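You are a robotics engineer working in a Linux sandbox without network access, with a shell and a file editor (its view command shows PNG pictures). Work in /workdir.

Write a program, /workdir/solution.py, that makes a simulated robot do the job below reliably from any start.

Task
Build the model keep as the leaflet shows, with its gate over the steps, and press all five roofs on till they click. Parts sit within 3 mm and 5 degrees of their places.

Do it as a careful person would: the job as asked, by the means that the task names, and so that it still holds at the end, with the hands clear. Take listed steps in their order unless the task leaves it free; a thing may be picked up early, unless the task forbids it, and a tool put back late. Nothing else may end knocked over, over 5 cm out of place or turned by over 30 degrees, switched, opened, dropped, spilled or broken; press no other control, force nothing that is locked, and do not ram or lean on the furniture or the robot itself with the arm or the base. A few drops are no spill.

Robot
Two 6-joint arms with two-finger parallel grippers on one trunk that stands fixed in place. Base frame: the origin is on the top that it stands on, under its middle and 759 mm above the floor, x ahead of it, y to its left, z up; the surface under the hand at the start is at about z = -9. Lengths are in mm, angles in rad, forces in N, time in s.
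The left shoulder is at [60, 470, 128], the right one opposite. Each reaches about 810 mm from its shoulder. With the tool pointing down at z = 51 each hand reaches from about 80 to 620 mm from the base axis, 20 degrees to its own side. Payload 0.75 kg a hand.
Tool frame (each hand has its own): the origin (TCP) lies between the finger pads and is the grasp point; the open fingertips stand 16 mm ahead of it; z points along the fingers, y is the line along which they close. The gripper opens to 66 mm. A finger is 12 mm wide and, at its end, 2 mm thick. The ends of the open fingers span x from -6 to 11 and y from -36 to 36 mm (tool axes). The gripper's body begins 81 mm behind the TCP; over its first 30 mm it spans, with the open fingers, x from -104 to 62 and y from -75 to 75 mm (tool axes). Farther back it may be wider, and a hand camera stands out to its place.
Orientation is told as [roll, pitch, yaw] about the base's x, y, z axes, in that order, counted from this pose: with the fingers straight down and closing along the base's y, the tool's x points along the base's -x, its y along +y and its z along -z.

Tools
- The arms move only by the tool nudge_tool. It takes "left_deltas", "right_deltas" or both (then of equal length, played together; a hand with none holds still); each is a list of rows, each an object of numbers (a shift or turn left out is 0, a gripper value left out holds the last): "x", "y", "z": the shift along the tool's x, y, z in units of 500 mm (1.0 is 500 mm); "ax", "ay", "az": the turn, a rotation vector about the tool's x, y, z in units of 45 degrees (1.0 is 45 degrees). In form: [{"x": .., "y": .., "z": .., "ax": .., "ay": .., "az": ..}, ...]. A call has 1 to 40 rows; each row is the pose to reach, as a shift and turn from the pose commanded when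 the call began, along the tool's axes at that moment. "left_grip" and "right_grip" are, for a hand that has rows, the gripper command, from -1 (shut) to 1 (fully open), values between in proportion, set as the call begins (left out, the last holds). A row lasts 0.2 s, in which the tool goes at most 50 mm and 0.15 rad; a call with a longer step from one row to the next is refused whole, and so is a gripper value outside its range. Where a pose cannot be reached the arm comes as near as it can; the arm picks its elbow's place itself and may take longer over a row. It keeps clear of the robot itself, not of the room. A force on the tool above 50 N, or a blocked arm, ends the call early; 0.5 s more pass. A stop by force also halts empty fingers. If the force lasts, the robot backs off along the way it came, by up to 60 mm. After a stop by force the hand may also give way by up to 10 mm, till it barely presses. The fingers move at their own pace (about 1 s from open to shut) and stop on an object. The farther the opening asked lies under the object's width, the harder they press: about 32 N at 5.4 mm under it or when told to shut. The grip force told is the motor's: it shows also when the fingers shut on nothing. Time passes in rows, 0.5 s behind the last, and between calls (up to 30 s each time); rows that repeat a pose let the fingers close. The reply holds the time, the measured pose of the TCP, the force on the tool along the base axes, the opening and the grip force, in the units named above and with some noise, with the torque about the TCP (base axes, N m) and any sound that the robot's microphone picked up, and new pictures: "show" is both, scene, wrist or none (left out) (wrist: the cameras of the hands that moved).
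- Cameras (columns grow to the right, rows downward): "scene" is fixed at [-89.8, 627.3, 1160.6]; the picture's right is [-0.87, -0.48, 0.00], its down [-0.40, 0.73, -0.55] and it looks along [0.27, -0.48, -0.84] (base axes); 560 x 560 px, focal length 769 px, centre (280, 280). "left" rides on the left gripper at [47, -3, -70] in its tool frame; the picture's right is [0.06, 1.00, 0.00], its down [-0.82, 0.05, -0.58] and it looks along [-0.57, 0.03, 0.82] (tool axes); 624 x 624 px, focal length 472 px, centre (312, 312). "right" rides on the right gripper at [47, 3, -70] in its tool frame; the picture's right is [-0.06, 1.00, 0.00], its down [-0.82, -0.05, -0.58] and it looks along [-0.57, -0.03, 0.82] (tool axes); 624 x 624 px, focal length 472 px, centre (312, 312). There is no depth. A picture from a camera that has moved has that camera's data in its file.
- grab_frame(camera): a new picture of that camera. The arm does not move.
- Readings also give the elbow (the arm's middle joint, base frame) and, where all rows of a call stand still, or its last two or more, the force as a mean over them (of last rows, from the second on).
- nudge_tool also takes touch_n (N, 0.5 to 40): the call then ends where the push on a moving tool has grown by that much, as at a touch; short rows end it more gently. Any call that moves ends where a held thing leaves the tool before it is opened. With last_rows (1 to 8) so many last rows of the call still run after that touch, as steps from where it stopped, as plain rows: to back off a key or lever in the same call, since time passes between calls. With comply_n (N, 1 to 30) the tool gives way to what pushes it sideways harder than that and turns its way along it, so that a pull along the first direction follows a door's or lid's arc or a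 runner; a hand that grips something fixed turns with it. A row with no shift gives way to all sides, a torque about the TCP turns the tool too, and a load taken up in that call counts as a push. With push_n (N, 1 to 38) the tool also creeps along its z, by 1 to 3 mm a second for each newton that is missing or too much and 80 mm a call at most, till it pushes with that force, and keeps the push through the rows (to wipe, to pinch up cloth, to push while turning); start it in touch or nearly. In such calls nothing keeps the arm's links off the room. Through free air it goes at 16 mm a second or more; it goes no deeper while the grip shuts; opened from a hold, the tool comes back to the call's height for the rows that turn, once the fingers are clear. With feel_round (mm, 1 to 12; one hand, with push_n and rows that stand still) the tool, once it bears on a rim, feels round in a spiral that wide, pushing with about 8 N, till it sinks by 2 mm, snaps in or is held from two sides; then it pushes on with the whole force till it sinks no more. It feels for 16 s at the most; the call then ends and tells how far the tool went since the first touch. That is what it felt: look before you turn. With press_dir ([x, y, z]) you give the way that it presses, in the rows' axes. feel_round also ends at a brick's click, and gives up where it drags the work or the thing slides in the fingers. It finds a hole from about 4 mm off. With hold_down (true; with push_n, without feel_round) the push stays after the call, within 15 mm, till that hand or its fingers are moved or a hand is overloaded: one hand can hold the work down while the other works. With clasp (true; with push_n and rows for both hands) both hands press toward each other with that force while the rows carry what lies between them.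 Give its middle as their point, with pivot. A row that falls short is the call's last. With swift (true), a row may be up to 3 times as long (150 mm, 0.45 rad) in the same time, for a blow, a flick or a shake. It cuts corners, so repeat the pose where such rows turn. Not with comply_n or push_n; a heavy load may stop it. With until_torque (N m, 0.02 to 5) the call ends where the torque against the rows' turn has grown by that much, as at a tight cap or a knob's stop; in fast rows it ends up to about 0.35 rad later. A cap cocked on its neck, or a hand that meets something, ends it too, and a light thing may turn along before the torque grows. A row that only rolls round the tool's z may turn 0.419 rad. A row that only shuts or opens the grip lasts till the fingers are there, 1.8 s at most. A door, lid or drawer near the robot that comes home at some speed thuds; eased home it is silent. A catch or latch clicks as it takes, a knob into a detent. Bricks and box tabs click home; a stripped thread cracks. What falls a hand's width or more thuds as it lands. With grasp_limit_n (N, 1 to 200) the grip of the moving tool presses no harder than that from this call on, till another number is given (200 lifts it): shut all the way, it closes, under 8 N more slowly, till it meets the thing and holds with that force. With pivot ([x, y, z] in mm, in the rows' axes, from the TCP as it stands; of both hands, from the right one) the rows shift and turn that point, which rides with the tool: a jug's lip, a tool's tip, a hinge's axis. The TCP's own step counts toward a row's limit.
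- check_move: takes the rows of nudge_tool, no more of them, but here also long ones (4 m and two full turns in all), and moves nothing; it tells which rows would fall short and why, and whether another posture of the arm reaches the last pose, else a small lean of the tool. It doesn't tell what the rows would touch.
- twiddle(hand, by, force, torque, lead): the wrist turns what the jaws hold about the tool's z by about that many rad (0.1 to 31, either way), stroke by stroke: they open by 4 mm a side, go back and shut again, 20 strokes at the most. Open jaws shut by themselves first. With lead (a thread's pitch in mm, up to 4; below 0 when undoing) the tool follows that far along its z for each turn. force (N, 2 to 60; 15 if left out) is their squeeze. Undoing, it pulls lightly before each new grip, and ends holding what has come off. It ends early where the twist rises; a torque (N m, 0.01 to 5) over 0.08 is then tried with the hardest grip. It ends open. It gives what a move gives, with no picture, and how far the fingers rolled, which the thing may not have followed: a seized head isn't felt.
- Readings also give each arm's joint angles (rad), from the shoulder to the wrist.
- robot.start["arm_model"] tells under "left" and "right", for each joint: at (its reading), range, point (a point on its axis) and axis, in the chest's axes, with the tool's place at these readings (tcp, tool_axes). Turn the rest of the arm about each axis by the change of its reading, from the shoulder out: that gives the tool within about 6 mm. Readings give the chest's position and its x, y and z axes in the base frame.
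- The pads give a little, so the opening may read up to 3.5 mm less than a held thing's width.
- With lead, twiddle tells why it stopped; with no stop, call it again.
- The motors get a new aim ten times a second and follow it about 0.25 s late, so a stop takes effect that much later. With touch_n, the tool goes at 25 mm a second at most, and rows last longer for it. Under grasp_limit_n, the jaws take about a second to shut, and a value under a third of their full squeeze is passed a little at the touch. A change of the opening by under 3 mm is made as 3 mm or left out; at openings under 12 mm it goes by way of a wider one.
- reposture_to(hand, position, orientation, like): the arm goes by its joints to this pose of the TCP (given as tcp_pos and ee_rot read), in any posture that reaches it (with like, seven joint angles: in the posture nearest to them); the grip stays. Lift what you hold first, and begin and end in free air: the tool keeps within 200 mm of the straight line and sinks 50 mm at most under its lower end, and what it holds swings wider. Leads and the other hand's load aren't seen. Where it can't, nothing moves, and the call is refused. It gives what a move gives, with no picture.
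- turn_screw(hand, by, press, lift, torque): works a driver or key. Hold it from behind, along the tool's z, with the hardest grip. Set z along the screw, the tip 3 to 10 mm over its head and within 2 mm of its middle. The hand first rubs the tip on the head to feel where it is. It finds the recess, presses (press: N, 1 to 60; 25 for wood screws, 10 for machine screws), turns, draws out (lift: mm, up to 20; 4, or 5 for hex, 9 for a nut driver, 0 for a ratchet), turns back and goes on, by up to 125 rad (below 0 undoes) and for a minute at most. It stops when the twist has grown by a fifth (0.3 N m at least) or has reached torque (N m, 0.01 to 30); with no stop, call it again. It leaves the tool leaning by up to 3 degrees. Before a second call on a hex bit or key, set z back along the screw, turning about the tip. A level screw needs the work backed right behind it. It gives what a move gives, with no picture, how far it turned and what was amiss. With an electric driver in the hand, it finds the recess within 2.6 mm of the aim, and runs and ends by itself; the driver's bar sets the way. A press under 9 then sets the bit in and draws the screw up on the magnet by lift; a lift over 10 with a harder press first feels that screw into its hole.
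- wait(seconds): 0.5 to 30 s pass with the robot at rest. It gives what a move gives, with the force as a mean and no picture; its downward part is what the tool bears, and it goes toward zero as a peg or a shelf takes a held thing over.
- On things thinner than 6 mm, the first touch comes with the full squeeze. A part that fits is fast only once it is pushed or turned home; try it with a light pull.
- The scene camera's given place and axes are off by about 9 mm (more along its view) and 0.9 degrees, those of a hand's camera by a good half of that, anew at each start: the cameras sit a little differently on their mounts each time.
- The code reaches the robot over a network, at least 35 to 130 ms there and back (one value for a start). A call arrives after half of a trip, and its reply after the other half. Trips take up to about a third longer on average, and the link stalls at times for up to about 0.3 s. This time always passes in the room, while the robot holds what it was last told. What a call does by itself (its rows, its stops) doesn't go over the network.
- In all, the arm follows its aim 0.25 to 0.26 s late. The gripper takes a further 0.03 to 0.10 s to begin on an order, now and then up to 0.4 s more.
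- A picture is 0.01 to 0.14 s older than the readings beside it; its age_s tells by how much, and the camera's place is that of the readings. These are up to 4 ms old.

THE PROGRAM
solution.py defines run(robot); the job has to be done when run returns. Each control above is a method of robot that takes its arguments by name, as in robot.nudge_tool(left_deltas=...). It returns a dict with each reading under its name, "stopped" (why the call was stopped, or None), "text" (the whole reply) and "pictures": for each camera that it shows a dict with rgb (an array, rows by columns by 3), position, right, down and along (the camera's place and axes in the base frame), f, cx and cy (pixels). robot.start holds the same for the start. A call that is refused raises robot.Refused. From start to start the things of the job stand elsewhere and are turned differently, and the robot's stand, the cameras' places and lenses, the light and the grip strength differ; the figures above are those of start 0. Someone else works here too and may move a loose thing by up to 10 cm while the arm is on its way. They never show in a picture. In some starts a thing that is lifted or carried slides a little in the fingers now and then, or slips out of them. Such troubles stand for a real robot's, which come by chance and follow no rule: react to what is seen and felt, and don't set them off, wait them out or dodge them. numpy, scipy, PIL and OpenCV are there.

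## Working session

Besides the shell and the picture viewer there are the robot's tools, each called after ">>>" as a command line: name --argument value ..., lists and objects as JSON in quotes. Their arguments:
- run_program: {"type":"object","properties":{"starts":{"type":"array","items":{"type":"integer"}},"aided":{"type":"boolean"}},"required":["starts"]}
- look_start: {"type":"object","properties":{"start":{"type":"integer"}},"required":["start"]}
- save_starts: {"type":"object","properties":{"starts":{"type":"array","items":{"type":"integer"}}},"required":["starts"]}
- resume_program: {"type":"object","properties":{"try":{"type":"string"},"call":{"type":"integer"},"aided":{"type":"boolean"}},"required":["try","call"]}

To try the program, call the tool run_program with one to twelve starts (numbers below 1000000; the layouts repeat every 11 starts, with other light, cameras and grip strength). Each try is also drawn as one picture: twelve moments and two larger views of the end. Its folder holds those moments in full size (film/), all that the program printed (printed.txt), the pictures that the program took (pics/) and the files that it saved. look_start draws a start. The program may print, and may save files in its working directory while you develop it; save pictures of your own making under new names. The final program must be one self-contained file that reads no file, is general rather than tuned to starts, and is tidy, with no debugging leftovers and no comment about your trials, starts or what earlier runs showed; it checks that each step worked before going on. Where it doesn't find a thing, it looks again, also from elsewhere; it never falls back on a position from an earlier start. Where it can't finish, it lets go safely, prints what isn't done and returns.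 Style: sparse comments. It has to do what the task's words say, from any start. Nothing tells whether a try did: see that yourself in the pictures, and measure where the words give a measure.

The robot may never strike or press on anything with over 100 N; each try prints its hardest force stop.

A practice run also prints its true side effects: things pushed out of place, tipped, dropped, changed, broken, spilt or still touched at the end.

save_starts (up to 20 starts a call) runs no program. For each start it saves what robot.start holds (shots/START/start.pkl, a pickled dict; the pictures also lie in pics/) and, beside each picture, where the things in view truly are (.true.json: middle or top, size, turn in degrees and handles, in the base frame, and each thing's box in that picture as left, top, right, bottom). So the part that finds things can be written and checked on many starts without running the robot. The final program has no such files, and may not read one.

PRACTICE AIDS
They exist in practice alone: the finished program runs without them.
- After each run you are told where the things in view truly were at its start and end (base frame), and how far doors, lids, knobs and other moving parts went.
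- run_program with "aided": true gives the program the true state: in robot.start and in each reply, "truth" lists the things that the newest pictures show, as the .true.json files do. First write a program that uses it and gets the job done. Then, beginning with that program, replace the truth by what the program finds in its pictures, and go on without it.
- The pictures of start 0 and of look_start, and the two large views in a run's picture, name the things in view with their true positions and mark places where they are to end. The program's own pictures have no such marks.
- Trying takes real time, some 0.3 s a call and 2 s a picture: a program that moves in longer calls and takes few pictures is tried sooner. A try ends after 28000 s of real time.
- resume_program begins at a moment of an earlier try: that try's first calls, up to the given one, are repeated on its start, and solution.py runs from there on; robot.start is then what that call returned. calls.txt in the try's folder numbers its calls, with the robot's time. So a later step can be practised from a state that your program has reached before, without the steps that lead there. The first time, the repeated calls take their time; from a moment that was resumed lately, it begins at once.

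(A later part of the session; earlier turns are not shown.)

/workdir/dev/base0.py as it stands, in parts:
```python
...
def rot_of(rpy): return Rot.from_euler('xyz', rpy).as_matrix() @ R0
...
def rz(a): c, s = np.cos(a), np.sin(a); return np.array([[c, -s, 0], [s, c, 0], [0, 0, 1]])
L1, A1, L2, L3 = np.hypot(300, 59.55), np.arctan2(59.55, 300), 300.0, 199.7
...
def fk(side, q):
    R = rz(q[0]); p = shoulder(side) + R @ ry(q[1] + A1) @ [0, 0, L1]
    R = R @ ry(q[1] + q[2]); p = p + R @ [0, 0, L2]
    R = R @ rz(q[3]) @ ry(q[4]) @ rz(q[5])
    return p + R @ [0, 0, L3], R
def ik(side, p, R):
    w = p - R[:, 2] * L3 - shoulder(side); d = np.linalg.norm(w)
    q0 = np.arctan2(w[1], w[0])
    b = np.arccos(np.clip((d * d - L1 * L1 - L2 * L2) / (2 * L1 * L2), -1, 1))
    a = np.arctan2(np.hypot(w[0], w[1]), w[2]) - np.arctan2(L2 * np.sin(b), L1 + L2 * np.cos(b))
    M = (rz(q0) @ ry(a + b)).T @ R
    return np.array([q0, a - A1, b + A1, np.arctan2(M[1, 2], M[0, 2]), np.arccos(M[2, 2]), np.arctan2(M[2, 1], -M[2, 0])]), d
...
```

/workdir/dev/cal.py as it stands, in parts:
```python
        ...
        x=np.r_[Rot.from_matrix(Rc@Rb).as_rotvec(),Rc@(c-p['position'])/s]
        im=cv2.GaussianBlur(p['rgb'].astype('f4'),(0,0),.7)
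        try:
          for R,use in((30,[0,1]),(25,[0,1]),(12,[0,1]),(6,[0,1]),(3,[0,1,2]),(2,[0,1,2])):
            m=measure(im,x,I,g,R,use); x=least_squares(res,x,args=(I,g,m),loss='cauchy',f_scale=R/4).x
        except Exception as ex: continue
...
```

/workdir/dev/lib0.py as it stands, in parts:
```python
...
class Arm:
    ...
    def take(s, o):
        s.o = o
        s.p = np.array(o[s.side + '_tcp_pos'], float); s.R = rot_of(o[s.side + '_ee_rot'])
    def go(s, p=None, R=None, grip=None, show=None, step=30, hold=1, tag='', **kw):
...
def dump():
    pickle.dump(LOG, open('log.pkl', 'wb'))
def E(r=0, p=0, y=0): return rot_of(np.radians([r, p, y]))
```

>>> run_program --starts '[3,4,5]' --aided true

```text
start 3: the program ran to its end; ended at 313 s after 136 calls; force stops 0; side effects: none; picture: runs/005_start3/film.png
truly, at the start (base frame, mm): keep base middle [302.0, -9.0, 6.0], turned -60.0 degrees; corner tower middle [389.0, 394.0, 52.0], turned -81.0 degrees; corner tower middle [399.0, 333.0, 52.0], turned -81.0 degrees; corner tower middle [409.0, 272.0, 52.0], turned -81.0 degrees; corner tower middle [419.0, 211.0, 52.0], turned -81.0 degrees; gate wall middle [290.0, 345.0, 28.0], turned -81.0 degrees; battlement middle [244.0, 337.0, 11.0], turned -81.0 degrees; window wall middle [309.0, 226.0, 28.0], turned -81.0 degrees; battlement middle [263.0, 219.0, 11.0], turned -81.0 degrees; window wall middle [336.0, 352.0, 28.0], turned -81.0 degrees; battlement middle [200.0, 330.0, 11.0], turned -81.0 degrees; window wall middle [355.0, 234.0, 28.0], turned -81.0 degrees; battlement middle [219.0, 212.0, 11.0], turned -81.0 degrees; plank deck middle [395.0, -224.0, 10.0], turned -77.0 degrees; beacon tower middle [463.0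, -336.0, 37.0], turned -77.0 degrees; small roof middle [240.0, -207.0, 18.0], turned -77.0 degrees
truly, at the end (base frame, mm): keep base middle [302.0, -9.0, 6.0], turned -60.0 degrees; corner tower middle [399.0, 333.0, 52.0], turned -81.0 degrees; corner tower middle [409.0, 272.0, 52.0], turned -81.0 degrees; corner tower middle [419.0, 211.0, 52.0], turned -81.0 degrees; gate wall middle [290.0, 345.0, 28.0], turned -81.0 degrees; battlement middle [244.0, 337.0, 11.0], turned -81.0 degrees; window wall middle [309.0, 226.0, 28.0], turned -81.0 degrees; battlement middle [263.0, 219.0, 11.0], turned -81.0 degrees; window wall middle [336.0, 352.0, 28.0], turned -81.0 degrees; battlement middle [200.0, 330.0, 11.0], turned -81.0 degrees; window wall middle [355.0, 234.0, 28.0], turned -81.0 degrees; battlement middle [219.0, 212.0, 11.0], turned -81.0 degrees; plank deck middle [395.0, -224.0, 10.0], turned -77.0 degrees; beacon tower middle [463.0, -336.0, 37.0], turned -77.0 degrees; model flag middle [337.0, -378.0, 32.0], turned -77.0 degrees; small roof middle [240.0, -207.0, 18.0], turned -77.0 degrees
 [-2.4 -2.6 -8.6] [-1.22  0.75 -0.09] F [0.3, 0.6, 0.7] w 65.9 None t 295.0
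115 fric right cmd [217.7 -63.9 111.5] err [ -3.4  -2.6 -10.8] [-1.52  0.69 -0.2 ] F [0.6, 1.0, -0.5] w 65.9 None t 295.8
116 fric right cmd [220.7 -62.9 113.5] err [ -4.7  -4.3 -13. ] [-2.05  0.9   0.07] F [-1.0, -0.7, -1.0] w 65.9 None t 296.6
117 fric right cmd [223.8 -61.9 115.7] err [ -4.3  -4.5 -15.4] [-2.25  0.99 -0.18] F [-0.5, 0.1, -0.9] w 65.9 None t 297.4
118 fric right cmd [226.9 -60.9 117.8] err [ -3.9  -4.4 -15.5] [-2.42  1.    0.08] F [-0.2, 0.1, -1.9] w 65.9 None t 298.4
119 fric right cmd [230. -60. 120.] err [ -4.4  -4.8 -17.9] [-2.63  1.06 -0.06] F [-0.6, 1.0, -2.8] w 65.9 None t 299.2
120 fric right cmd [233.1 -59.1 122.2] err [ -4.2  -5.1 -19.7] [-2.64  1.46  0.13] F [-0.5, 0.2, -3.0] w 65.9 None t 300.0
121 fric right cmd [236.2 -58.2 124.5] err [ -4.4  -4.1 -18.6] [-2.3   1.08 -0.01] F [-0.7, 2.5, -2.0] w 65.9 None t 300.8
122 fric right cmd [239.3 -57.3 126.8] err [ -4.5  -5.2 -19.3] [-2.44  1.46 -0.16] F [0.2, 0.0, -2.6] w 65.9 None t 301.6
123 fric right cmd [242.3 -56.5 129.1] err [ -4.9  -5.4 -19.5] [-2.65  1.15 -0.04] F [0.3, 0.2, -2.3] w 65.9 None t 302.4
124 fric right cmd [242.3 -56.5 129.1] err [ -4.8  -5.4 -19.5] [-2.65  1.15 -0.04] F [-0.4, 1.1, -1.7] w 65.9 None t 303.1
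125 fric right cmd [242.3 -56.5 129.1] err [ -4.8  -5.4 -19.5] [-2.65  1.15 -0.04] F [-0.7, 0.9, -2.5] w 65.9 None t 303.9
126 fric right cmd [239.3 -57.3 126.8] err [ -3.   -4.6 -17.1] [-2.14  0.95  0.23] F [-0.1, -1.7, -0.6] w 65.9 None t 304.7
127 fric right cmd [236.2 -58.2 124.5] err [ -0.4  -4.6 -15. ] [-1.94  0.55  0.1 ] F [0.1, 1.0, -1.8] w 65.9 None t 305.4
128 fric right cmd [233.1 -59.1 122.2] err [  1.1  -4.  -12.5] [-1.49  0.47 -0.15] F [0.5, 1.1, -0.7] w 65.9 None t 306.2
129 fric right cmd [230. -60. 120.] err [  1.8  -3.3 -10.4] [-1.2   0.1   0.11] F [1.5, 1.9, -0.7] w 65.9 None t 307.0
130 fric right cmd [226.9 -60.9 117.8] err [ 2.  -2.1 -8. ] [-0.78  0.18 -0.15] F [2.2, 2.5, 1.8] w 65.9 None t 307.8
131 fric right cmd [223.8 -61.9 115.7] err [ 1.5 -2.  -6.9] [-0.66  0.18  0.1 ] F [1.1, 1.2, -0.1] w 65.9 None t 308.6
132 fric right cmd [220.7 -62.9 113.5] err [ 1.9 -1.8 -5.3] [-0.36  0.16 -0.23] F [0.9, 1.4, 1.6] w 65.9 None t 309.5
133 fric right cmd [217.7 -63.9 111.5] err [ 1.7 -3.  -4.9] [-0.63  0.28 -0.09] F [-0.9, -0.4, 1.6] w 65.9 None t 310.3
134  right cmd [ 280. -300.  230.] err [ 0.1  1.6 -6.4] [-0.58  0.68  0.58] F [3.4, 2.1, 1.5] w 65.9 None t 313.3

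start 4: the program ran to its end; ended at 319 s after 136 calls; force stops 0; side effects: none; picture: runs/005_start4/film.png
truly, at the start (base frame, mm): keep base middle [262.0, -30.0, 9.0], turned -80.0 degrees; corner tower middle [436.0, 362.0, 59.0], turned -88.0 degrees; corner tower middle [438.0, 295.0, 59.0], turned -88.0 degrees; corner tower middle [441.0, 228.0, 59.0], turned -88.0 degrees; corner tower middle [443.0, 160.0, 59.0], turned -88.0 degrees; gate wall middle [322.0, 322.0, 32.0], turned -88.0 degrees; battlement middle [271.0, 320.0, 14.0], turned -88.0 degrees; window wall middle [327.0, 191.0, 32.0], turned -88.0 degrees; battlement middle [276.0, 189.0, 14.0], turned -88.0 degrees; window wall middle [373.0, 324.0, 32.0], turned -88.0 degrees; battlement middle [222.0, 318.0, 14.0], turned -88.0 degrees; window wall middle [378.0, 193.0, 32.0], turned -88.0 degrees; battlement middle [227.0, 188.0, 14.0], turned -88.0 degrees; plank deck middle [409.0, -261.0, 13.0], turned -88.0 degrees; beacon tower middle [460.0, -395.0, 42.0], turned -88.0 degrees; model flag middle [316.0, -416.0, 37.0], turned -88.0 degrees
truly, at the end (base frame, mm): keep base middle [262.0, -30.0, 9.0], turned -80.0 degrees; corner tower middle [436.0, 362.0, 59.0], turned -88.0 degrees; corner tower middle [438.0, 295.0, 59.0], turned -88.0 degrees; corner tower middle [441.0, 228.0, 59.0], turned -88.0 degrees; gate wall middle [322.0, 322.0, 32.0], turned -88.0 degrees; battlement middle [271.0, 320.0, 14.0], turned -88.0 degrees; window wall middle [327.0, 191.0, 32.0], turned -88.0 degrees; battlement middle [276.0, 189.0, 14.0], turned -88.0 degrees; window wall middle [373.0, 324.0, 32.0], turned -88.0 degrees; battlement middle [222.0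, 318.0, 14.0], turned -88.0 degrees; window wall middle [378.0, 193.0, 32.0], turned -88.0 degrees; battlement middle [227.0, 188.0, 14.0], turned -88.0 degrees; plank deck middle [409.0, -261.0, 13.0], turned -88.0 degrees; beacon tower middle [460.0, -395.0, 42.0], turned -88.0 degrees; model flag middle [316.0, -416.0, 37.0], turned -88.0 degrees; small roof middle [245.0, -212.0, 22.0], turned -88.0 degrees
9.4] err [-3.4 -2.3 -6.8] [-1.17  0.72 -0.26] F [0.0, -1.7, 0.3] w 66.0 None t 299.4
115 fric right cmd [217.7 -63.9 111.5] err [-3.6 -2.7 -9.2] [-1.36  0.85 -0.1 ] F [0.3, 0.7, -0.2] w 66.0 None t 300.2
116 fric right cmd [220.7 -62.9 113.5] err [ -3.2  -2.7 -11.3] [-1.49  0.83  0.06] F [0.6, 0.3, 0.0] w 66.0 None t 301.0
117 fric right cmd [223.8 -61.9 115.7] err [ -4.   -4.4 -13.8] [-2.13  0.85  0.05] F [-0.7, -0.5, -0.7] w 66.0 None t 301.9
118 fric right cmd [226.9 -60.9 117.8] err [ -4.1  -4.6 -15.7] [-2.04  1.19 -0.33] F [-0.1, 1.0, -1.1] w 66.0 None t 302.7
119 fric right cmd [230. -60. 120.] err [ -5.   -5.3 -18. ] [-2.64  1.27 -0.12] F [-1.1, -0.7, -3.1] w 66.0 None t 303.5
120 fric right cmd [233.1 -59.1 122.2] err [ -4.5  -6.1 -18.1] [-2.65  1.2   0.02] F [-0.2, 0.0, -1.7] w 66.0 None t 304.4
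121 fric right cmd [236.2 -58.2 124.5] err [ -4.2  -5.2 -18.2] [-2.76  1.09 -0.24] F [0.6, 0.3, -1.9] w 66.0 None t 305.3
122 fric right cmd [239.3 -57.3 126.8] err [ -3.8  -5.7 -18.3] [-2.74  1.29  0.12] F [-0.6, -0.8, -2.0] w 66.0 None t 306.2
123 fric right cmd [242.3 -56.5 129.1] err [ -3.9  -4.9 -18.2] [-2.57  1.05 -0.1 ] F [-1.0, 1.3, -3.2] w 66.0 None t 307.1
124 fric right cmd [242.3 -56.5 129.1] err [ -3.8  -4.9 -18.2] [-2.57  1.05 -0.1 ] F [-0.4, 1.4, -1.1] w 66.0 None t 307.9
125 fric right cmd [242.3 -56.5 129.1] err [ -3.8  -4.9 -18.2] [-2.57  1.05 -0.1 ] F [0.9, 0.7, -1.5] w 66.0 None t 308.7
126 fric right cmd [239.3 -57.3 126.8] err [ -1.3  -4.3 -15.4] [-2.03  0.56  0.17] F [1.0, 0.7, -1.7] w 66.0 None t 309.6
127 fric right cmd [236.2 -58.2 124.5] err [ -0.4  -3.3 -13.3] [-1.55  0.66  0.21] F [1.2, 2.7, -0.1] w 66.0 None t 310.4
128 fric right cmd [233.1 -59.1 122.2] err [  1.   -3.2 -11. ] [-1.25  0.54  0.02] F [0.9, 1.9, 0.2] w 66.0 None t 311.2
129 fric right cmd [230. -60. 120.] err [ 1.6 -3.8 -8.7] [-1.18  0.48 -0.07] F [0.5, 1.1, -0.2] w 66.0 None t 312.1
130 fric right cmd [226.9 -60.9 117.8] err [ 2.1 -2.6 -6.6] [-0.82  0.34  0.07] F [0.9, 2.1, 0.6] w 66.0 None t 312.9
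131 fric right cmd [223.8 -61.9 115.7] err [ 2.1 -3.  -6. ] [-0.75  0.37 -0.08] F [-0.1, -2.3, 0.8] w 66.0 None t 313.8
132 fric right cmd [220.7 -62.9 113.5] err [ 1.9 -2.5 -5. ] [-0.58  0.35  0.17] F [0.5, -0.4, 0.4] w 66.0 None t 314.6
133 fric right cmd [217.7 -63.9 111.5] err [ 2.3 -2.1 -4. ] [-0.5  -0.06  0.03] F [1.4, 0.4, 1.3] w 66.0 None t 315.4
134  right cmd [ 280. -300.  230.] err [-1.4  2.2 -4.9] [-0.63  0.91  0.52] F [3.2, 2.5, 1.4] w 66.0 None t 318.5

start 5: the program ran to its end; ended at 318 s after 136 calls; force stops 0; side effects: none; picture: runs/005_start5/film.png
truly, at the start (base frame, mm): keep base middle [240.0, -32.0, 3.0], turned -100.0 degrees; corner tower middle [435.0, 337.0, 52.0], turned -92.0 degrees; corner tower middle [433.0, 271.0, 52.0], turned -92.0 degrees; corner tower middle [431.0, 204.0, 52.0], turned -92.0 degrees; corner tower middle [430.0, 138.0, 52.0], turned -92.0 degrees; gate wall middle [320.0, 305.0, 26.0], turned -92.0 degrees; battlement middle [270.0, 306.0, 8.0], turned -92.0 degrees; window wall middle [317.0, 176.0, 26.0], turned -92.0 degrees; battlement middle [266.0, 177.0, 8.0], turned -92.0 degrees; window wall middle [370.0, 303.0, 26.0], turned -92.0 degrees; battlement middle [221.0, 307.0, 8.0], turned -92.0 degrees; window wall middle [367.0, 175.0, 26.0], turned -92.0 degrees; battlement middle [218.0, 179.0, 8.0], turned -92.0 degrees; plank deck middle [368.0, -283.0, 7.0], turned -91.0 degrees; beacon tower middle [410.0, -418.0, 36.0], turned -91.0 degrees; model flag middle [267.0, -429.0, 31.0], turned -91.0 degrees
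truly, at the end (base frame, mm): keep base middle [240.0, -32.0, 3.0], turned -100.0 degrees; corner tower middle [433.0, 271.0, 52.0], turned -92.0 degrees; corner tower middle [431.0, 204.0, 52.0], turned -92.0 degrees; corner tower middle [430.0, 138.0, 52.0], turned -92.0 degrees; gate wall middle [320.0, 305.0, 26.0], turned -92.0 degrees; battlement middle [270.0, 306.0, 8.0], turned -92.0 degrees; window wall middle [317.0, 176.0, 26.0], turned -92.0 degrees; battlement middle [266.0, 177.0, 8.0], turned -92.0 degrees; window wall middle [370.0, 303.0, 26.0], turned -92.0 degrees; battlement middle [221.0, 307.0, 8.0], turned -92.0 degrees; window wall middle [367.0, 175.0, 26.0], turned -92.0 degrees; battlement middle [218.0, 179.0, 8.0], turned -92.0 degrees; plank deck middle [368.0, -283.0, 7.0], turned -91.0 degrees; beacon tower middle [410.0, -418.0, 36.0], turned -91.0 degrees; model flag middle [267.0, -429.0, 31.0], turned -91.0 degrees; small roof middle [211.0, -224.0, 16.0], turned -91.0 degrees
4.  -8.2] [-1.31  0.61 -0.42] F [-1.0, -0.5, 0.7] w 65.9 None t 299.3
115 fric right cmd [217.7 -63.9 111.5] err [ -3.   -3.9 -10.4] [-1.46  0.79 -0.38] F [-0.6, -0.2, -0.4] w 65.9 None t 300.1
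116 fric right cmd [220.7 -62.9 113.5] err [ -4.6  -4.2 -11.8] [-1.81  1.09 -0.06] F [-1.0, -1.9, -1.7] w 65.9 None t 300.9
117 fric right cmd [223.8 -61.9 115.7] err [ -4.7  -4.5 -13.5] [-2.19  0.75  0.11] F [-1.3, -1.5, -1.5] w 65.9 None t 301.7
118 fric right cmd [226.9 -60.9 117.8] err [ -4.4  -4.  -15.2] [-2.01  1.03 -0.15] F [-0.4, 0.9, -1.4] w 65.9 None t 302.5
119 fric right cmd [230. -60. 120.] err [ -4.4  -4.1 -17. ] [-2.23  0.95  0.22] F [1.0, 3.1, -1.4] w 65.9 None t 303.2
120 fric right cmd [233.1 -59.1 122.2] err [ -5.1  -3.9 -17.8] [-2.33  1.42 -0.04] F [-0.1, -0.7, -2.2] w 65.9 None t 304.0
121 fric right cmd [236.2 -58.2 124.5] err [ -5.9  -3.7 -18.7] [-2.54  1.36 -0.19] F [-0.2, -0.3, -2.9] w 65.9 None t 304.8
122 fric right cmd [239.3 -57.3 126.8] err [ -5.3  -4.  -18.2] [-2.35  1.28  0.01] F [-0.5, -0.1, -1.3] w 65.9 None t 305.6
123 fric right cmd [242.3 -56.5 129.1] err [ -5.3  -4.6 -19. ] [-2.64  1.28 -0.26] F [-0.4, 0.6, -1.6] w 65.9 None t 306.4
124 fric right cmd [242.3 -56.5 129.1] err [ -4.8  -4.3 -18.5] [-2.59  1.26 -0.26] F [0.0, 0.7, -2.5] w 65.9 None t 307.1
125 fric right cmd [242.3 -56.5 129.1] err [ -4.8  -4.3 -18.5] [-2.59  1.26 -0.26] F [-1.5, 0.5, -3.0] w 65.9 None t 307.9
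126 fric right cmd [239.3 -57.3 126.8] err [ -2.5  -2.7 -16. ] [-1.86  0.87  0.01] F [1.6, 2.2, -1.5] w 65.9 None t 308.9
127 fric right cmd [236.2 -58.2 124.5] err [ -0.3  -3.6 -13.7] [-1.97  0.5   0.1 ] F [0.2, -0.2, -1.0] w 65.9 None t 309.7
128 fric right cmd [233.1 -59.1 122.2] err [  1.5  -2.3 -11.2] [-1.39  0.29 -0.04] F [1.0, 2.8, -0.1] w 65.9 None t 310.6
129 fric right cmd [230. -60. 120.] err [  2.3  -2.1 -10.1] [-0.9   0.39 -0.01] F [1.5, 2.3, -0.6] w 65.9 None t 311.4
130 fric right cmd [226.9 -60.9 117.8] err [ 1.6 -3.8 -8.8] [-1.31  0.29 -0.15] F [0.9, -1.3, -0.1] w 65.9 None t 312.2
131 fric right cmd [223.8 -61.9 115.7] err [ 2.7 -3.4 -7.5] [-0.91  0.33  0.04] F [0.4, 0.2, 0.6] w 65.9 None t 313.1
132 fric right cmd [220.7 -62.9 113.5] err [ 2.2 -2.4 -5.3] [-0.56  0.27  0.11] F [0.0, -0.2, 2.1] w 65.9 None t 313.8
133 fric right cmd [217.7 -63.9 111.5] err [ 1.8 -2.2 -4. ] [-0.37 -0.07 -0.09] F [0.5, -0.3, 1.4] w 65.9 None t 314.7
134  right cmd [ 280. -300.  230.] err [ 0.2  2.  -6.7] [-0.52  0.91  0.92] F [3.1, 2.1, 2.1] w 65.9 None t 317.7
```

```bash
cd /workdir; ls -la --time-style=full-iso runs/005*/log.pkl solution.py; export OMP_NUM_THREADS=1 OPENBLAS_NUM_THREADS=1; python3 dev/cal.py 005_start3 & python3 dev/cal.py 005_start4; wait;  python3 dev/cal.py 005_start5
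```

```text
-rw-r--r-- 1 agent agent 154818722 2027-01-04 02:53:33.016998193 +0000 runs/005_start3/log.pkl
-rw-r--r-- 1 agent agent 154819068 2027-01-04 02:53:39.844998405 +0000 runs/005_start4/log.pkl
-rw-r--r-- 1 agent agent 154819488 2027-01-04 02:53:31.952998161 +0000 runs/005_start5/log.pkl
-rw-r--r-- 1 agent agent      5083 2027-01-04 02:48:21.599594456 +0000 solution.py
left 50 62 I [466.357 310.214 311.171  -0.002] g [58.742  9.773 14.375] mad 0.13209826085633306
right 60 62 I [470.252 310.972 310.411   0.   ] g [58.809  9.863 14.388] mad 0.06958684012256215
left 62 62 I [469.423 311.116 312.62    0.001] g [58.777  9.854 14.372] mad 0.11942246241943562
right 62 62 I [468.69  310.697 311.412  -0.007] g [58.74   9.825 14.367] mad 0.08724232139647638
left 54 62 I [468.686 310.624 309.862   0.003] g [58.757  9.819 14.382] mad 0.10094018251805977
right 58 62 I [470.476 311.239 309.939   0.001] g [58.81   9.879 14.389] mad 0.05473326317618439
```

```bash
cd /workdir; export OMP_NUM_THREADS=1 OPENBLAS_NUM_THREADS=1; sed -i "s/im=cv2.GaussianBlur(p\['rgb'\].astype('f4'),(0,0),.7)/im=cv2.GaussianBlur((p['rgb'].astype('f4')\/255)**2.2*255,(0,0),.7); im0=cv2.GaussianBlur(p['rgb'].astype('f4'),(0,0),.7)/; s/m=measure(im,x,I,g,R,use)/m=measure(im if R<5 else im0,x,I,g,R,use)/" dev/cal.py;  python3 dev/cal.py 005_start3 & python3 dev/cal.py 005_start4; wait;  python3 dev/cal.py 005_start5 & python3 dev/cal.py 004_start2; wait; cat > /tmp/t.py <<'E'
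import sys; sys.path.insert(0,'dev')
from base0 import *
np.set_printoptions(suppress=True,linewidth=200,precision=1)
D=pickle.load(open('runs/005_start4/cal.pkl','rb'))
for d in D:
    sd=d['side'];o=d['o']
    if sd!='right': continue
    p,R=np.array(o[sd+'_tcp_pos']),rot_of(o[sd+'_ee_rot'])
    cam=d['cam']; Rc=np.array([cam['right'],cam['down'],cam['along']]).T
    Rm=R.T@Rc; pm=R.T@(cam['position']-p)
    Rx=Rot.from_rotvec(d['x'][:3]).as_matrix(); Rt=d['Rb']@Rx.T; pt=d['c']-Rt@d['x'][3:]*d['s']
    Rtool=Rt@Rm.T; ptool=pt-Rtool@pm
    q=ik(sd,p,R)[0]; qt=ik(sd,ptool,Rtool)[0]; qc=ik(sd,d['cp'],d['cR'])[0]
    if d['tag']=='fric' or d['i']%2: print(d['i'],(q*1000).round(0).astype(int),((q-qc)*1000).round(0).astype(int),((qt-q)*1000).round(0).astype(int),ptool-p)
E
python3 /tmp/t.py
```

```text
left 43 62 I [469.434 310.482 311.499  -0.   ] g [58.692  9.951 14.379] mad 0.11243141733426992
right 37 62 I [471.326 311.014 310.74    0.   ] g [58.756  9.937 14.385] mad 0.07169518264149759
left 62 62 I [470.555 311.026 312.828   0.001] g [58.713  9.948 14.373] mad 0.11963831329920496
right 61 62 I [469.502 310.782 311.201  -0.006] g [58.722  9.92  14.372] mad 0.08682069363942822
left 59 62 I [468.519 311.073 313.7    -0.009] g [58.688  9.939 14.36 ] mad 0.10748519762759615
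right 26 33 I [471.375 311.349 311.692  -0.001] g [58.787  9.954 14.392] mad 0.06783329820131963
left 50 62 I [469.754 310.8   310.222   0.003] g [58.717  9.937 14.381] mad 0.09500735625900716
right 56 62 I [472.037 311.295 310.905   0.   ] g [58.783  9.944 14.39 ] mad 0.054334677468553784
67 [1206  424 1275   81 1621  512] [-5 13  7 -4  6  2] [  7   0 -23 -20  26 -27] [ 1.2 -0.3  6.7]
73 [ 998  286 1293  299 1458 1647] [ 6 28  2 -5  3 -3] [  4   6 -32 -21  36 -23] [ 0.9 -1.7  5.7]
75 [ 942   65 1784  236 1086 -522] [ 3  6  6 -5 -3  4] [  0 -10  -9 -15  18 -30] [ 1.1 -2.4  6. ]
79 [1005  397 1067  263 1743  938] [ 7  7 19 -8 -4 -5] [  4   9 -37 -20  34 -25] [ 1.8 -1.4  6. ]
83 [1340  162 1829 -339  896 1469] [-4 26  0  2  2 -5] [ 13 -11  -7 -19  28 -23] [-2.  -1.3  6.8]
85 [1235  351 1189   -3 1560 1547] [ -2   2  31  -1 -10  -5] [  8   9 -37 -19  41 -27] [-0.1 -0.7  6.9]
87 [ 985  420 1139  164 1708 -145] [ 2  9 13 -1  2  7] [  4   2 -26 -18  22 -28] [ 1.9 -0.7  6.2]
89 [  834    97  1647   239  1201 -1624] [ 5 25  2 -6  3  8] [ -3  -4 -15  -5  23 -37] [ 0.9 -2.1  5.8]
91 [1001  186 1710  199 1086 -164] [-2 27  1 -3  1 -4] [  3 -11  -7 -19  16 -26] [ 0.6 -1.9  5.8]
93 [  984   276  1456   103  1337 -1198] [ 1  6 18  2 -1  2] [  0  -3 -18  -9  20 -34] [ 1.3 -0.7  6.5]
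95 [1079  583  894   21 1858 -435] [ 5  6 21  2 -7  8] [  4   8 -37 -15  27 -31] [1.5 0.5 6.8]
111 [1196  353 1513   38 1364  171] [-3  4  3 -4 -2 -1] [  5  -5 -16 -19  21 -27] [ 1.5 -0.3  6.8]
112 [1196  355 1511   39 1366  170] [0 9 3 3 5 4] [  6  -6 -15 -19  22 -25] [ 0.9 -0.3  7.1]
113 [1196  354 1512   35 1359  167] [ 3 11  8  5  5  6] [  7  -7 -15 -19  21 -26] [ 0.8 -0.3  7. ]
117 [1183  353 1513   12 1328  143] [ 2 22 21  6 -2  6] [  6  -7 -15 -18  21 -27] [ 0.9 -0.4  7.1]
122 [1170  342 1499  -25 1301  113] [ 4 27 21 -1  1  6] [  7  -8 -12 -19  19 -27] [ 0.5 -0.5  7.1]
123 [1170  342 1498  -25 1301  112] [ 4 27 21 -1  1  6] [  7  -8 -12 -19  19 -27] [ 0.5 -0.5  7.1]
124 [1170  342 1498  -25 1301  112] [ 4 27 21 -1  1  6] [  7  -8 -12 -19  19 -27] [ 0.5 -0.5  7.1]
125 [1170  341 1499  -23 1302  112] [ 1 22 19 -5 -4 -1] [  7  -8 -12 -19  19 -27] [ 0.5 -0.5  7.1]
126 [1170  342 1499  -12 1307  113] [-2 20 15  0 -6 -6] [  6  -7 -12 -18  19 -27] [ 0.7 -0.6  6.9]
127 [1170  341 1499   -6 1313  119] [-5 17 13  0 -5 -5] [  6  -7 -12 -19  19 -27] [ 0.6 -0.6  7. ]
128 [1171  340 1500    0 1323  125] [-7 13 11  0 -1 -5] [  6  -7 -13 -19  19 -28] [ 1.  -0.5  6.8]
131 [1180  344 1506   20 1340  138] [ -7   7   7   2  -2 -10] [  6  -6 -16 -19  21 -27] [ 1.1 -0.2  7.2]
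```

```bash
cd /workdir; export OMP_NUM_THREADS=1 OPENBLAS_NUM_THREADS=1; cat > /tmp/t.py <<'E'
import sys; sys.path.insert(0,'dev')
from base0 import *
from scipy.optimize import least_squares
np.set_printoptions(suppress=True,linewidth=200,precision=2)
for run in ('005_start3','005_start4','005_start5','004_start2'):
  DD=pickle.load(open(f'runs/{run}/cal.pkl','rb'))
  for sd in('left','right'):
    D=[d for d in DD if d['side']==sd and d['tag']=='view']
    for d in D:
        o=d['o'];p,R=np.array(o[sd+'_tcp_pos']),rot_of(o[sd+'_ee_rot'])
        cam=d['cam']; Rc=np.array([cam['right'],cam['down'],cam['along']]).T
        d['Rm']=R.T@Rc; d['pm']=R.T@(cam['position']-p); d['Rc']=Rc; d['p']=p
    Rm=Rot.from_matrix([d['Rm'] for d in D]).mean().as_matrix(); pm=np.mean([d['pm'] for d in D],0)
    if run[-1]=='3':print(Rm.round(4).tolist(),pm,np.std([d['pm'] for d in D],0))
    for d in D: d['q']=ik(sd,d['p'],d['Rc']@Rm.T)[0]
    def F(z,sig):
        r=[]
        for d in D:
            q=d['q']; 
            g=np.array([0,np.sin(q[1]+A1)+.5*np.sin(q[1]+q[2]),np.sin(q[1]+q[2]),0,np.sin(q[1]+q[2]+q[4]),0])
            p,R=fk(sd,q+z[11:17]*1e-3+z[17:23]*g*1e-3)
            pc=p+R@Rot.from_rotvec(z[:3]*1e-3).as_matrix()@(pm+z[3:6]); Rc=R@Rot.from_rotvec(z[:3]*1e-3).as_matrix()@Rm
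            Rx=Rot.from_rotvec(d['x'][:3]).as_matrix(); Rt=Rot.from_rotvec([z[23]*1e-3,z[24]*1e-3,0]).as_matrix()@rz(z[9]*1e-3)@d['Rb']@Rx.T; pt=d['c']+z[6:9]-Rt@d['x'][3:]*d['s']*(1+z[10]*1e-3)
            r.append(np.r_[(pt-pc),Rot.from_matrix(Rt@Rc.T).as_rotvec()*1e3])
        return np.r_[(np.array(r)/[.3,.3,.3,1.5,1.5,1.5]).ravel(),z/sig]
    for name,sig in(('handeye',[50]*3+[5]*3+[10]*3+[30,10]+[1e-3]*12+[1e-3]*2),('+tilt',[50]*3+[5]*3+[10]*3+[30,10]+[1e-3]*12+[20]*2),('joints',[50]*3+[5]*3+[.5]*3+[5,5]+[30]*6+[1e-3]*8),('+grav',[50]*3+[5]*3+[.5]*3+[5,5]+[30]*6+[20]*6+[1e-3]*2)):
        sig=np.array(sig);z=least_squares(F,np.zeros(25),args=(sig,),loss='soft_l1',x_scale=sig).x
        r=F(z,sig)[:-25].reshape(-1,6)*[.3,.3,.3,1.5,1.5,1.5]
        print(run,sd,name,len(D),np.median(abs(r),0)*1.5,z[sig>.01].round(1) if name in('+tilt','+grav') else '')
E
python3 /tmp/t.py
```

```text
[[0.0586, -0.8174, -0.573], [0.9983, 0.0479, 0.0338], [-0.0002, -0.574, 0.8188]] [ 47.43  -3.01 -70.97] [0.18 0.18 0.19]
005_start3 left handeye 32 [ 0.69  0.57  1.92  6.5  22.57  7.38] 
005_start3 left +tilt 32 [0.73 0.48 1.19 1.33 3.12 4.06] [ -2.3   0.3  -6.   -3.2   1.7  -4.1  -5.2  -1.    3.2  -0.9  -1.9 -13.4  24.7]
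005_start3 left joints 32 [0.38 0.27 0.3  1.45 1.3  1.32] 
005_start3 left +grav 32 [0.33 0.3  0.34 1.72 1.31 1.47] [ -3.   -1.2  -4.9  -3.6   1.9  -2.7  -0.1   0.6   0.6 -10.3  -2.2  -8.7   5.3  -6.3  28.8  -2.1  -1.8   0.   -1.7   9.9   0.   -1.7   0. ]
[[-0.0609, -0.8161, -0.5748], [0.9981, -0.0505, -0.0341], [-0.0012, -0.5758, 0.8176]] [ 48.06   2.62 -69.78] [0.17 0.13 0.16]
005_start3 right handeye 31 [ 0.64  0.66  0.64 15.23 14.7   9.91] 
005_start3 right +tilt 31 [0.74 0.6  1.54 2.05 3.   4.29] [  5.8  -9.9  -8.4   0.7  -2.4  -7.1  -5.    6.    3.2 -21.    4.6  27.7  16. ]
005_start3 right joints 31 [0.24 0.14 0.3  0.57 1.25 0.33] 
005_start3 right +grav 31 [0.25 0.11 0.33 0.57 1.21 0.43] [  6.2  -9.8  -8.2   0.3  -2.9  -5.7  -0.5  -3.9  -0.7 -14.6  -0.    1.9  -3.3  14.  -28.1   8.8  -2.9  -0.    1.4  -3.5   0.   -1.7   0. ]
005_start4 left handeye 21 [ 0.47  0.26  1.17 13.72 20.15  6.77] 
005_start4 left +tilt 21 [1.23 0.65 1.84 5.73 4.8  8.02] [  3.6   9.9  26.5   8.1  -2.9  -0.9   0.9  -9.3  -1.3  -7.2   7.9 -14.9 -27.2]
005_start4 left joints 21 [0.14 0.16 0.23 0.94 1.97 0.65] 
005_start4 left +grav 21 [0.18 0.16 0.17 0.77 1.83 0.64] [  1.2   7.   20.3   7.7  -2.6  -2.9  -0.3   0.6   0.   10.5   5.2  18.1   0.7   0.1 -22.7  29.5   7.    0.   -1.6  -0.5  -0.   -1.   -0. ]
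005_start4 right handeye 25 [0.26 0.29 0.4  8.87 5.61 4.1 ] 
005_start4 right +tilt 25 [0.3  0.47 0.91 1.89 1.23 2.31] [  4.7  -7.6 -27.7   0.3  -0.3  -6.4  -1.3   1.6   0.2  -8.4   0.4  11.    7.6]
005_start4 right joints 25 [0.21 0.18 0.21 0.39 0.52 0.32] 
005_start4 right +grav 25 [0.2  0.2  0.18 0.56 0.58 0.28] [  4.9  -6.6 -20.1   0.6  -0.5  -7.3  -0.3  -0.7   0.1  -3.    1.6   4.7   1.3  -2.4 -13.    7.1  -6.9  -0.    0.9  -1.2   0.   -1.4   0. ]
005_start5 left handeye 29 [ 0.71  0.48  1.24 25.78 12.28  9.29] 
005_start5 left +tilt 29 [0.86 1.46 2.52 3.86 5.11 8.18] [ -2.7   1.1   0.4   2.9   4.6   0.7   3.7   4.8  -0.4  -6.8   9.7  25.8 -15.7]
005_start5 left joints 29 [0.2  0.25 0.27 1.28 1.13 0.5 ] 
005_start5 left +grav 29 [0.18 0.24 0.26 1.21 1.23 0.46] [ -5.    3.   -0.7   2.9   5.1   2.6   0.2  -3.2   0.5  -0.8   7.3   3.7  -2.3   9.5 -27.4 -19.2  -0.3   0.   -1.   -7.3  -0.   -1.3   0. ]
005_start5 right handeye 26 [ 0.72  0.21  1.11  9.29 11.68  3.57] 
005_start5 right +tilt 26 [0.49 0.64 1.66 3.97 2.89 4.84] [  6.1   9.   32.4  -0.1   3.6   2.9  -0.6  -7.1   2.    3.6   1.9 -11.1  21.8]
005_start5 right joints 26 [0.24 0.16 0.26 1.01 0.93 0.8 ] 
005_start5 right +grav 26 [0.23 0.16 0.2  0.92 0.85 0.81] [  5.9  11.5  27.9  -0.2   3.6   4.7   0.4   0.8   0.1  15.   -1.8  16.2   3.6 -22.6 -14.  -27.3   9.2  -0.   -1.1  24.1  -0.   -0.9   0. ]
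004_start2 left handeye 29 [ 1.39  0.55  1.42 30.02 20.87 19.59] 
004_start2 left +tilt 29 [1.3  1.4  2.79 6.79 3.17 8.48] [  3.9 -12.   11.4  -0.2   1.2  -2.6  -6.    4.4  -3.7   5.9   6.   -3.9  40.8]
004_start2 left joints 29 [0.45 0.33 0.4  2.   1.69 1.19] 
004_start2 left +grav 29 [0.43 0.32 0.45 2.01 1.82 1.19] [  3.8 -12.6   2.5  -0.6   1.8  -1.9  -0.    0.3   0.4 -10.2   7.2 -19.3   3.4  -4.1  45.   -2.8   0.9   0.   -0.8  -6.3   0.   -1.6   0. ]
004_start2 right handeye 25 [ 0.41  0.47  0.91 19.27  8.16  3.3 ] 
004_start2 right +tilt 25 [0.26 0.74 1.95 1.05 2.48 2.84] [ -1.   -0.3  35.2  -4.6   1.1   0.8   3.2  -6.3   0.4  -4.3  -6.2 -21.8  -6. ]
004_start2 right joints 25 [0.14 0.12 0.2  1.15 0.98 0.29] 
004_start2 right +grav 25 [0.14 0.14 0.19 0.7  0.68 0.22] [ -1.5  -0.3  25.2  -4.5   1.4   1.1   0.3   1.5   0.   -1.8  -3.2   1.3  -3.5   1.7  15.9 -19.5   8.4   0.    1.4   2.9  -0.   -2.9   0. ]
```

```bash
cd /workdir; cat dev/lib0.py dev/kin0.py | sed 's/^        print(len(LOG).*$//' > solution.py; cat >> solution.py <<'E'
def run(robot):
    rng = np.random.default_rng(1)
    L, R = Arm(robot, 'left'), Arm(robot, 'right')
    for A, y in ((L, 280), (R, -300)):
        o = robot.reposture_to(hand=A.side, position=[280, y, 230], orientation=[0, 0, 0])
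        A.take(o); A.cp = np.array([280., y, 230]); A.cR = E()
    A = L
    A.go([260, -20, 150], E(0, 0, -60))
    for i in range(6): A.go(hold=4, tag='same')
    for i in range(4): A.go(hold=4, grip=1, tag='same_g')
    for i in range(4): A.go(hold=4, grip=(-1)**i*.5, tag='chg_g')
    q0 = ik(A.side, A.cp, A.cR)[0]
    for j in (0, 4):
        for k in list(range(1, 17)) + list(range(15, -1, -1)):
            A.go(*fk(A.side, q0 + np.eye(6)[j] * k * 1e-3), tag=f'ramp{j}', hold=0)
    for k in range(20): A.go(A.cp - [0, 0, 3], tag='down', hold=0)
    for A, y, sg in ((L, 280, -1), (R, -300, 1)):
        for n in range(14):
            while True:
                p = np.array([rng.uniform(200, 450), -sg * rng.uniform(-80, 400), rng.uniform(60, 220)])
                Rt = rz(np.radians(sg * 50 + rng.uniform(-70, 70))) @ E(0, rng.uniform(-30, 30))
                q, d = ik(A.side, p, Rt)
                if d < 596 and abs(q[5]) < 2.2 and q[4] < 2.1 and (p[0] < 320 or abs(p[1]) > 280) and p[2] > 150: break
            A.go(p, Rt, tag='far', hold=0)
            for i in range(10):
                q = q + rng.normal(size=6) * 0.015 * [1, 1, 1, 1, 1, 1] - 0.4 * (q - ik(A.side, p, Rt)[0])
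                A.go(*fk(A.side, q), tag='rand', hold=0, step=5)
        A.go([280, y, 230], E())
    dump()
E
```

```text
(no output)
```

>>> run_program --starts '[5]' --aided true

```text
start 5: the program ran to its end; ended at 517 s after 411 calls; force stops 0; side effects: none; picture: runs/006_start5/film.png
truly, at the start (base frame, mm): keep base middle [240.0, -32.0, 3.0], turned -100.0 degrees; corner tower middle [435.0, 337.0, 52.0], turned -92.0 degrees; corner tower middle [433.0, 271.0, 52.0], turned -92.0 degrees; corner tower middle [431.0, 204.0, 52.0], turned -92.0 degrees; corner tower middle [430.0, 138.0, 52.0], turned -92.0 degrees; gate wall middle [320.0, 305.0, 26.0], turned -92.0 degrees; battlement middle [270.0, 306.0, 8.0], turned -92.0 degrees; window wall middle [317.0, 176.0, 26.0], turned -92.0 degrees; battlement middle [266.0, 177.0, 8.0], turned -92.0 degrees; window wall middle [370.0, 303.0, 26.0], turned -92.0 degrees; battlement middle [221.0, 307.0, 8.0], turned -92.0 degrees; window wall middle [367.0, 175.0, 26.0], turned -92.0 degrees; battlement middle [218.0, 179.0, 8.0], turned -92.0 degrees; plank deck middle [368.0, -283.0, 7.0], turned -91.0 degrees; beacon tower middle [410.0, -418.0, 36.0], turned -91.0 degrees; model flag middle [267.0, -429.0, 31.0], turned -91.0 degrees
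truly, at the end (base frame, mm): keep base middle [240.0, -32.0, 3.0], turned -100.0 degrees; corner tower middle [433.0, 271.0, 52.0], turned -92.0 degrees; corner tower middle [431.0, 204.0, 52.0], turned -92.0 degrees; corner tower middle [430.0, 138.0, 52.0], turned -92.0 degrees; gate wall middle [320.0, 305.0, 26.0], turned -92.0 degrees; battlement middle [270.0, 306.0, 8.0], turned -92.0 degrees; window wall middle [317.0, 176.0, 26.0], turned -92.0 degrees; battlement middle [266.0, 177.0, 8.0], turned -92.0 degrees; window wall middle [370.0, 303.0, 26.0], turned -92.0 degrees; battlement middle [221.0, 307.0, 8.0], turned -92.0 degrees; window wall middle [367.0, 175.0, 26.0], turned -92.0 degrees; battlement middle [218.0, 179.0, 8.0], turned -92.0 degrees; plank deck middle [368.0, -283.0, 7.0], turned -91.0 degrees; beacon tower middle [410.0, -418.0, 36.0], turned -91.0 degrees; model flag middle [267.0, -429.0, 31.0], turned -91.0 degrees; small roof middle [211.0, -224.0, 16.0], turned -91.0 degrees
```

```bash
cd /workdir; cat > /tmp/t.py <<'E'
import sys; sys.path.insert(0,'dev')
from base0 import *
np.set_printoptions(suppress=True,linewidth=200,precision=1)
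L=pickle.load(open('runs/006_start5/log.pkl','rb'))
for e in L:
    sd=e['side'];o=e['o']
    e['qc']=ik(sd,e['cp'],e['cR'])[0]; e['q']=ik(sd,np.array(o[sd+'_tcp_pos']),rot_of(o[sd+'_ee_rot']))[0]
for tag in('same','same_g','chg_g','ramp0','ramp4','down'):
    X=np.array([e['q']-e['qc'] for e in L if e['tag']==tag])*1e3
    print(tag)
    for r in X.T: print(' '.join('%.0f'%v for v in r))
E
python3 /tmp/t.py
```

```text
same
3 3 3 3 3 3
14 14 14 14 14 14
12 12 12 12 12 12
2 2 2 2 2 2
-3 -3 -3 -3 -3 -3
-2 -2 -2 -2 -2 -2
same_g
3 3 3 3
14 14 14 14
12 12 12 12
2 2 2 2
-3 -3 -3 -3
-2 -2 -2 -2
chg_g
2 2 3 2
17 17 17 16
9 9 8 9
2 3 3 3
0 2 4 2
0 0 1 1
ramp0
2 0 -1 -2 -3 -4 -5 -6 -6 -7 -8 -8 -8 -7 -8 -6 -5 -4 -3 -2 -0 1 1 2 3 4 5 3 3 4 4 5
16 16 16 17 17 17 17 16 16 16 16 18 15 17 17 16 16 17 17 17 17 15 15 15 17 16 16 17 17 17 17 17
10 9 9 8 8 8 8 10 10 10 10 7 11 9 9 9 9 8 5 5 4 7 8 8 5 6 5 3 4 3 4 4
2 1 1 1 1 1 1 2 2 2 2 3 1 1 1 1 1 1 1 1 -0 -0 0 0 -0 -0 1 3 3 3 3 3
-4 1 1 1 1 1 1 -2 -7 -7 -7 -1 0 3 3 3 3 3 7 7 5 2 -0 -0 2 2 5 6 6 6 6 6
2 1 1 1 1 1 1 1 1 1 1 1 0 0 0 2 2 2 2 2 3 2 1 1 0 0 -2 -1 -2 -2 -2 -2
ramp4
5 5 2 2 2 3 2 2 3 3 3 3 2 2 3 3 3 3 3 2 2 2 3 3 3 3 2 2 2 2 2 2
17 17 16 16 15 16 16 16 16 16 16 15 16 16 16 15 15 15 15 16 16 16 17 17 17 17 16 16 16 16 16 17
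4 4 6 6 9 6 6 6 7 8 8 14 14 14 12 14 14 14 14 6 6 6 5 5 5 5 7 7 7 7 7 5
3 3 3 3 4 1 1 1 1 1 1 0 0 0 -1 -1 -1 -1 -1 -1 0 0 0 0 0 0 0 0 0 0 0 -1
5 4 2 1 -4 -2 -3 -4 -4 -5 -6 -6 -7 -8 0 -2 -1 0 1 8 -0 1 4 5 6 7 -2 -1 0 1 2 6
-2 -2 -3 -3 -3 -0 -1 -1 -0 -0 -0 -0 -1 -1 -0 -0 -0 -0 -0 -1 -1 -1 -1 -1 -1 -1 -1 -1 -1 -1 -1 -1
down
2 3 3 3 3 3 1 3 2 2 3 2 2 2 2 2 2 2 2 2
17 18 19 19 21 20 20 18 20 19 18 16 15 14 13 14 12 14 14 13
-3 -4 -7 -11 -10 -11 -7 -11 -9 -14 -11 -6 -5 -7 -6 -5 -3 -8 -5 -6
0 -1 -1 -1 -1 -1 1 -1 1 -1 -1 -1 -1 -0 -0 -0 -0 -0 -0 -0
7 6 10 13 11 12 10 12 12 16 14 9 9 9 9 8 8 11 9 10
-1 -1 -0 -1 -1 -1 -2 -1 -1 -2 -2 -2 -2 -1 -1 -1 -1 -1 -1 -1
```

```bash
cd /workdir; cat > /tmp/t.py <<'E'
import sys; sys.path.insert(0,'dev')
from base0 import *
import cv2
np.set_printoptions(suppress=True,linewidth=200,precision=1)
L=pickle.load(open('runs/006_start5/log.pkl','rb'))
def jac(sd,q):
    p,R=fk(sd,q);J=[]
    for j in range(6):
        a,B=fk(sd,q+np.eye(6)[j]*1e-5);J.append(np.r_[(a-p)/1000,Rot.from_matrix(B@R.T).as_rotvec()]/1e-5)
    return np.array(J).T
for e in L:
    sd=e['side'];o=e['o']
    e['qc']=ik(sd,e['cp'],e['cR'])[0]; e['q']=ik(sd,np.array(o[sd+'_tcp_pos']),rot_of(o[sd+'_ee_rot']))[0]
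    e['tau']=jac(sd,e['q']).T@np.r_[o[sd+'_wrist_force'],o[sd+'_ft_torque']]
for tag in('ramp0','ramp4','down'):
    X=np.array([e['o']['left_tcp_pos']-e['cp'] for e in L if e['tag']==tag])
    print(tag)
    for r in X.T: print(' '.join('%.1f'%v for v in r))
print(np.diff([e['o']['time'] for e in L[:110]]))
im=np.full((1200,1700,3),255,'u1')
for j in range(6):
    y0=100+200*j
    for k in(-20,-10,0,10,20,30):cv2.line(im,(0,y0-k*3),(1700,y0-k*3),(0,0,0) if k==0 else (220,220,220))
    for i,e in enumerate(L[1:]):
        d=e['q'][j]-L[i]['q'][j]
        cv2.circle(im,(i*3,int(y0-(e['q']-e['qc'])[j]*3000)),2,(0,0,255) if d>.005 else (255,0,0) if d<-.005 else (150,150,150),-1)
        cv2.circle(im,(int(1480+e['tau'][j]*[30,30,50,100,100,600][j]),int(y0-(e['q']-e['qc'])[j]*3000)),1,(0,0,255) if e['side']=='left' else (0,150,0),-1)
cv2.imwrite('pics/a.png',im)
E
python3 /tmp/t.py
```

```text
ramp0
1.1 -0.2 -0.7 -1.1 -1.5 -2.0 -2.5 -2.9 -2.7 -3.2 -3.7 -3.8 -4.3 -3.7 -4.2 -3.6 -3.1 -2.5 -2.0 -1.5 -0.8 -0.2 0.2 0.7 1.3 1.7 2.0 1.3 1.6 1.8 2.0 2.3
1.2 1.7 1.5 1.2 1.0 0.8 0.6 -0.0 -0.8 -1.0 -1.2 -0.7 0.2 0.6 0.3 0.6 0.8 1.0 1.4 1.6 1.3 1.5 1.3 1.5 1.6 1.9 2.6 2.2 2.4 2.4 2.6 2.7
-11.3 -11.3 -11.3 -11.3 -11.3 -11.3 -11.3 -11.3 -11.5 -11.5 -11.5 -11.5 -11.3 -11.3 -11.3 -11.4 -11.4 -11.4 -10.2 -10.2 -10.2 -10.2 -10.1 -10.1 -10.1 -10.1 -10.1 -10.1 -10.1 -10.1 -10.1 -10.1
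ramp4
2.4 2.5 1.3 1.4 1.5 1.4 1.3 1.4 1.4 1.5 1.5 0.9 0.9 1.0 0.4 0.4 0.3 0.3 0.2 0.1 0.9 0.9 0.7 0.6 0.5 0.5 0.7 0.6 0.5 0.5 0.4 0.2
2.5 2.3 1.7 1.6 1.3 1.1 0.9 0.7 0.8 0.7 0.5 1.6 1.3 1.1 2.3 2.3 2.5 2.7 2.9 2.7 1.3 1.5 1.9 2.1 2.3 2.5 1.1 1.3 1.4 1.6 1.8 2.1
-10.1 -10.1 -10.3 -10.3 -10.3 -10.3 -10.3 -10.3 -10.7 -10.8 -10.8 -12.3 -12.3 -12.3 -12.0 -12.0 -12.0 -12.0 -12.0 -10.2 -10.5 -10.5 -10.4 -10.4 -10.4 -10.4 -10.4 -10.4 -10.4 -10.4 -10.4 -10.4
down
0.9 1.1 1.1 1.0 1.1 1.0 0.6 1.1 0.8 0.8 0.8 0.8 0.5 0.8 0.7 0.7 0.6 0.7 0.7 0.7
1.1 0.6 0.8 0.8 0.5 0.6 0.9 0.7 1.2 0.8 1.1 1.2 1.4 1.1 1.1 1.2 1.6 1.2 1.4 1.4
-8.1 -8.1 -7.8 -6.8 -7.9 -7.3 -8.6 -6.3 -7.8 -6.0 -6.3 -6.7 -6.3 -5.6 -5.3 -5.9 -5.6 -4.9 -5.7 -5.2
[1.6 1.5 1.6 1.6 1.5 1.6 1.6 1.5 1.6 1.6 1.7 2.  2.8 1.9 0.8 0.8 0.7 0.8 0.8 0.7 0.8 0.9 0.8 0.7 0.8 0.9 0.7 0.8 0.8 0.8 0.8 0.7 0.8 0.8 0.8 0.7 0.8 0.8 0.7 1.  0.7 1.  0.8 0.7 0.8 0.7 0.8 0.8 0.8
 0.7 0.8 0.8 0.7 0.8 0.8 0.7 0.8 0.8 0.7 1.  0.8 0.7 0.8 0.8 0.7 0.8 1.  0.7 0.8 0.8 0.7 0.8 0.8 0.7 0.8 0.8 0.8 0.7 0.8 0.7 0.8 0.8 0.7 0.8 0.8 0.7 0.8 0.8 0.8 0.7 0.8 0.8 0.7 0.8 0.8 0.7 0.8 0.8
 3.7 0.8 1.  0.9 1.  1.2 0.8 0.9 1.  1.  0.9]
```

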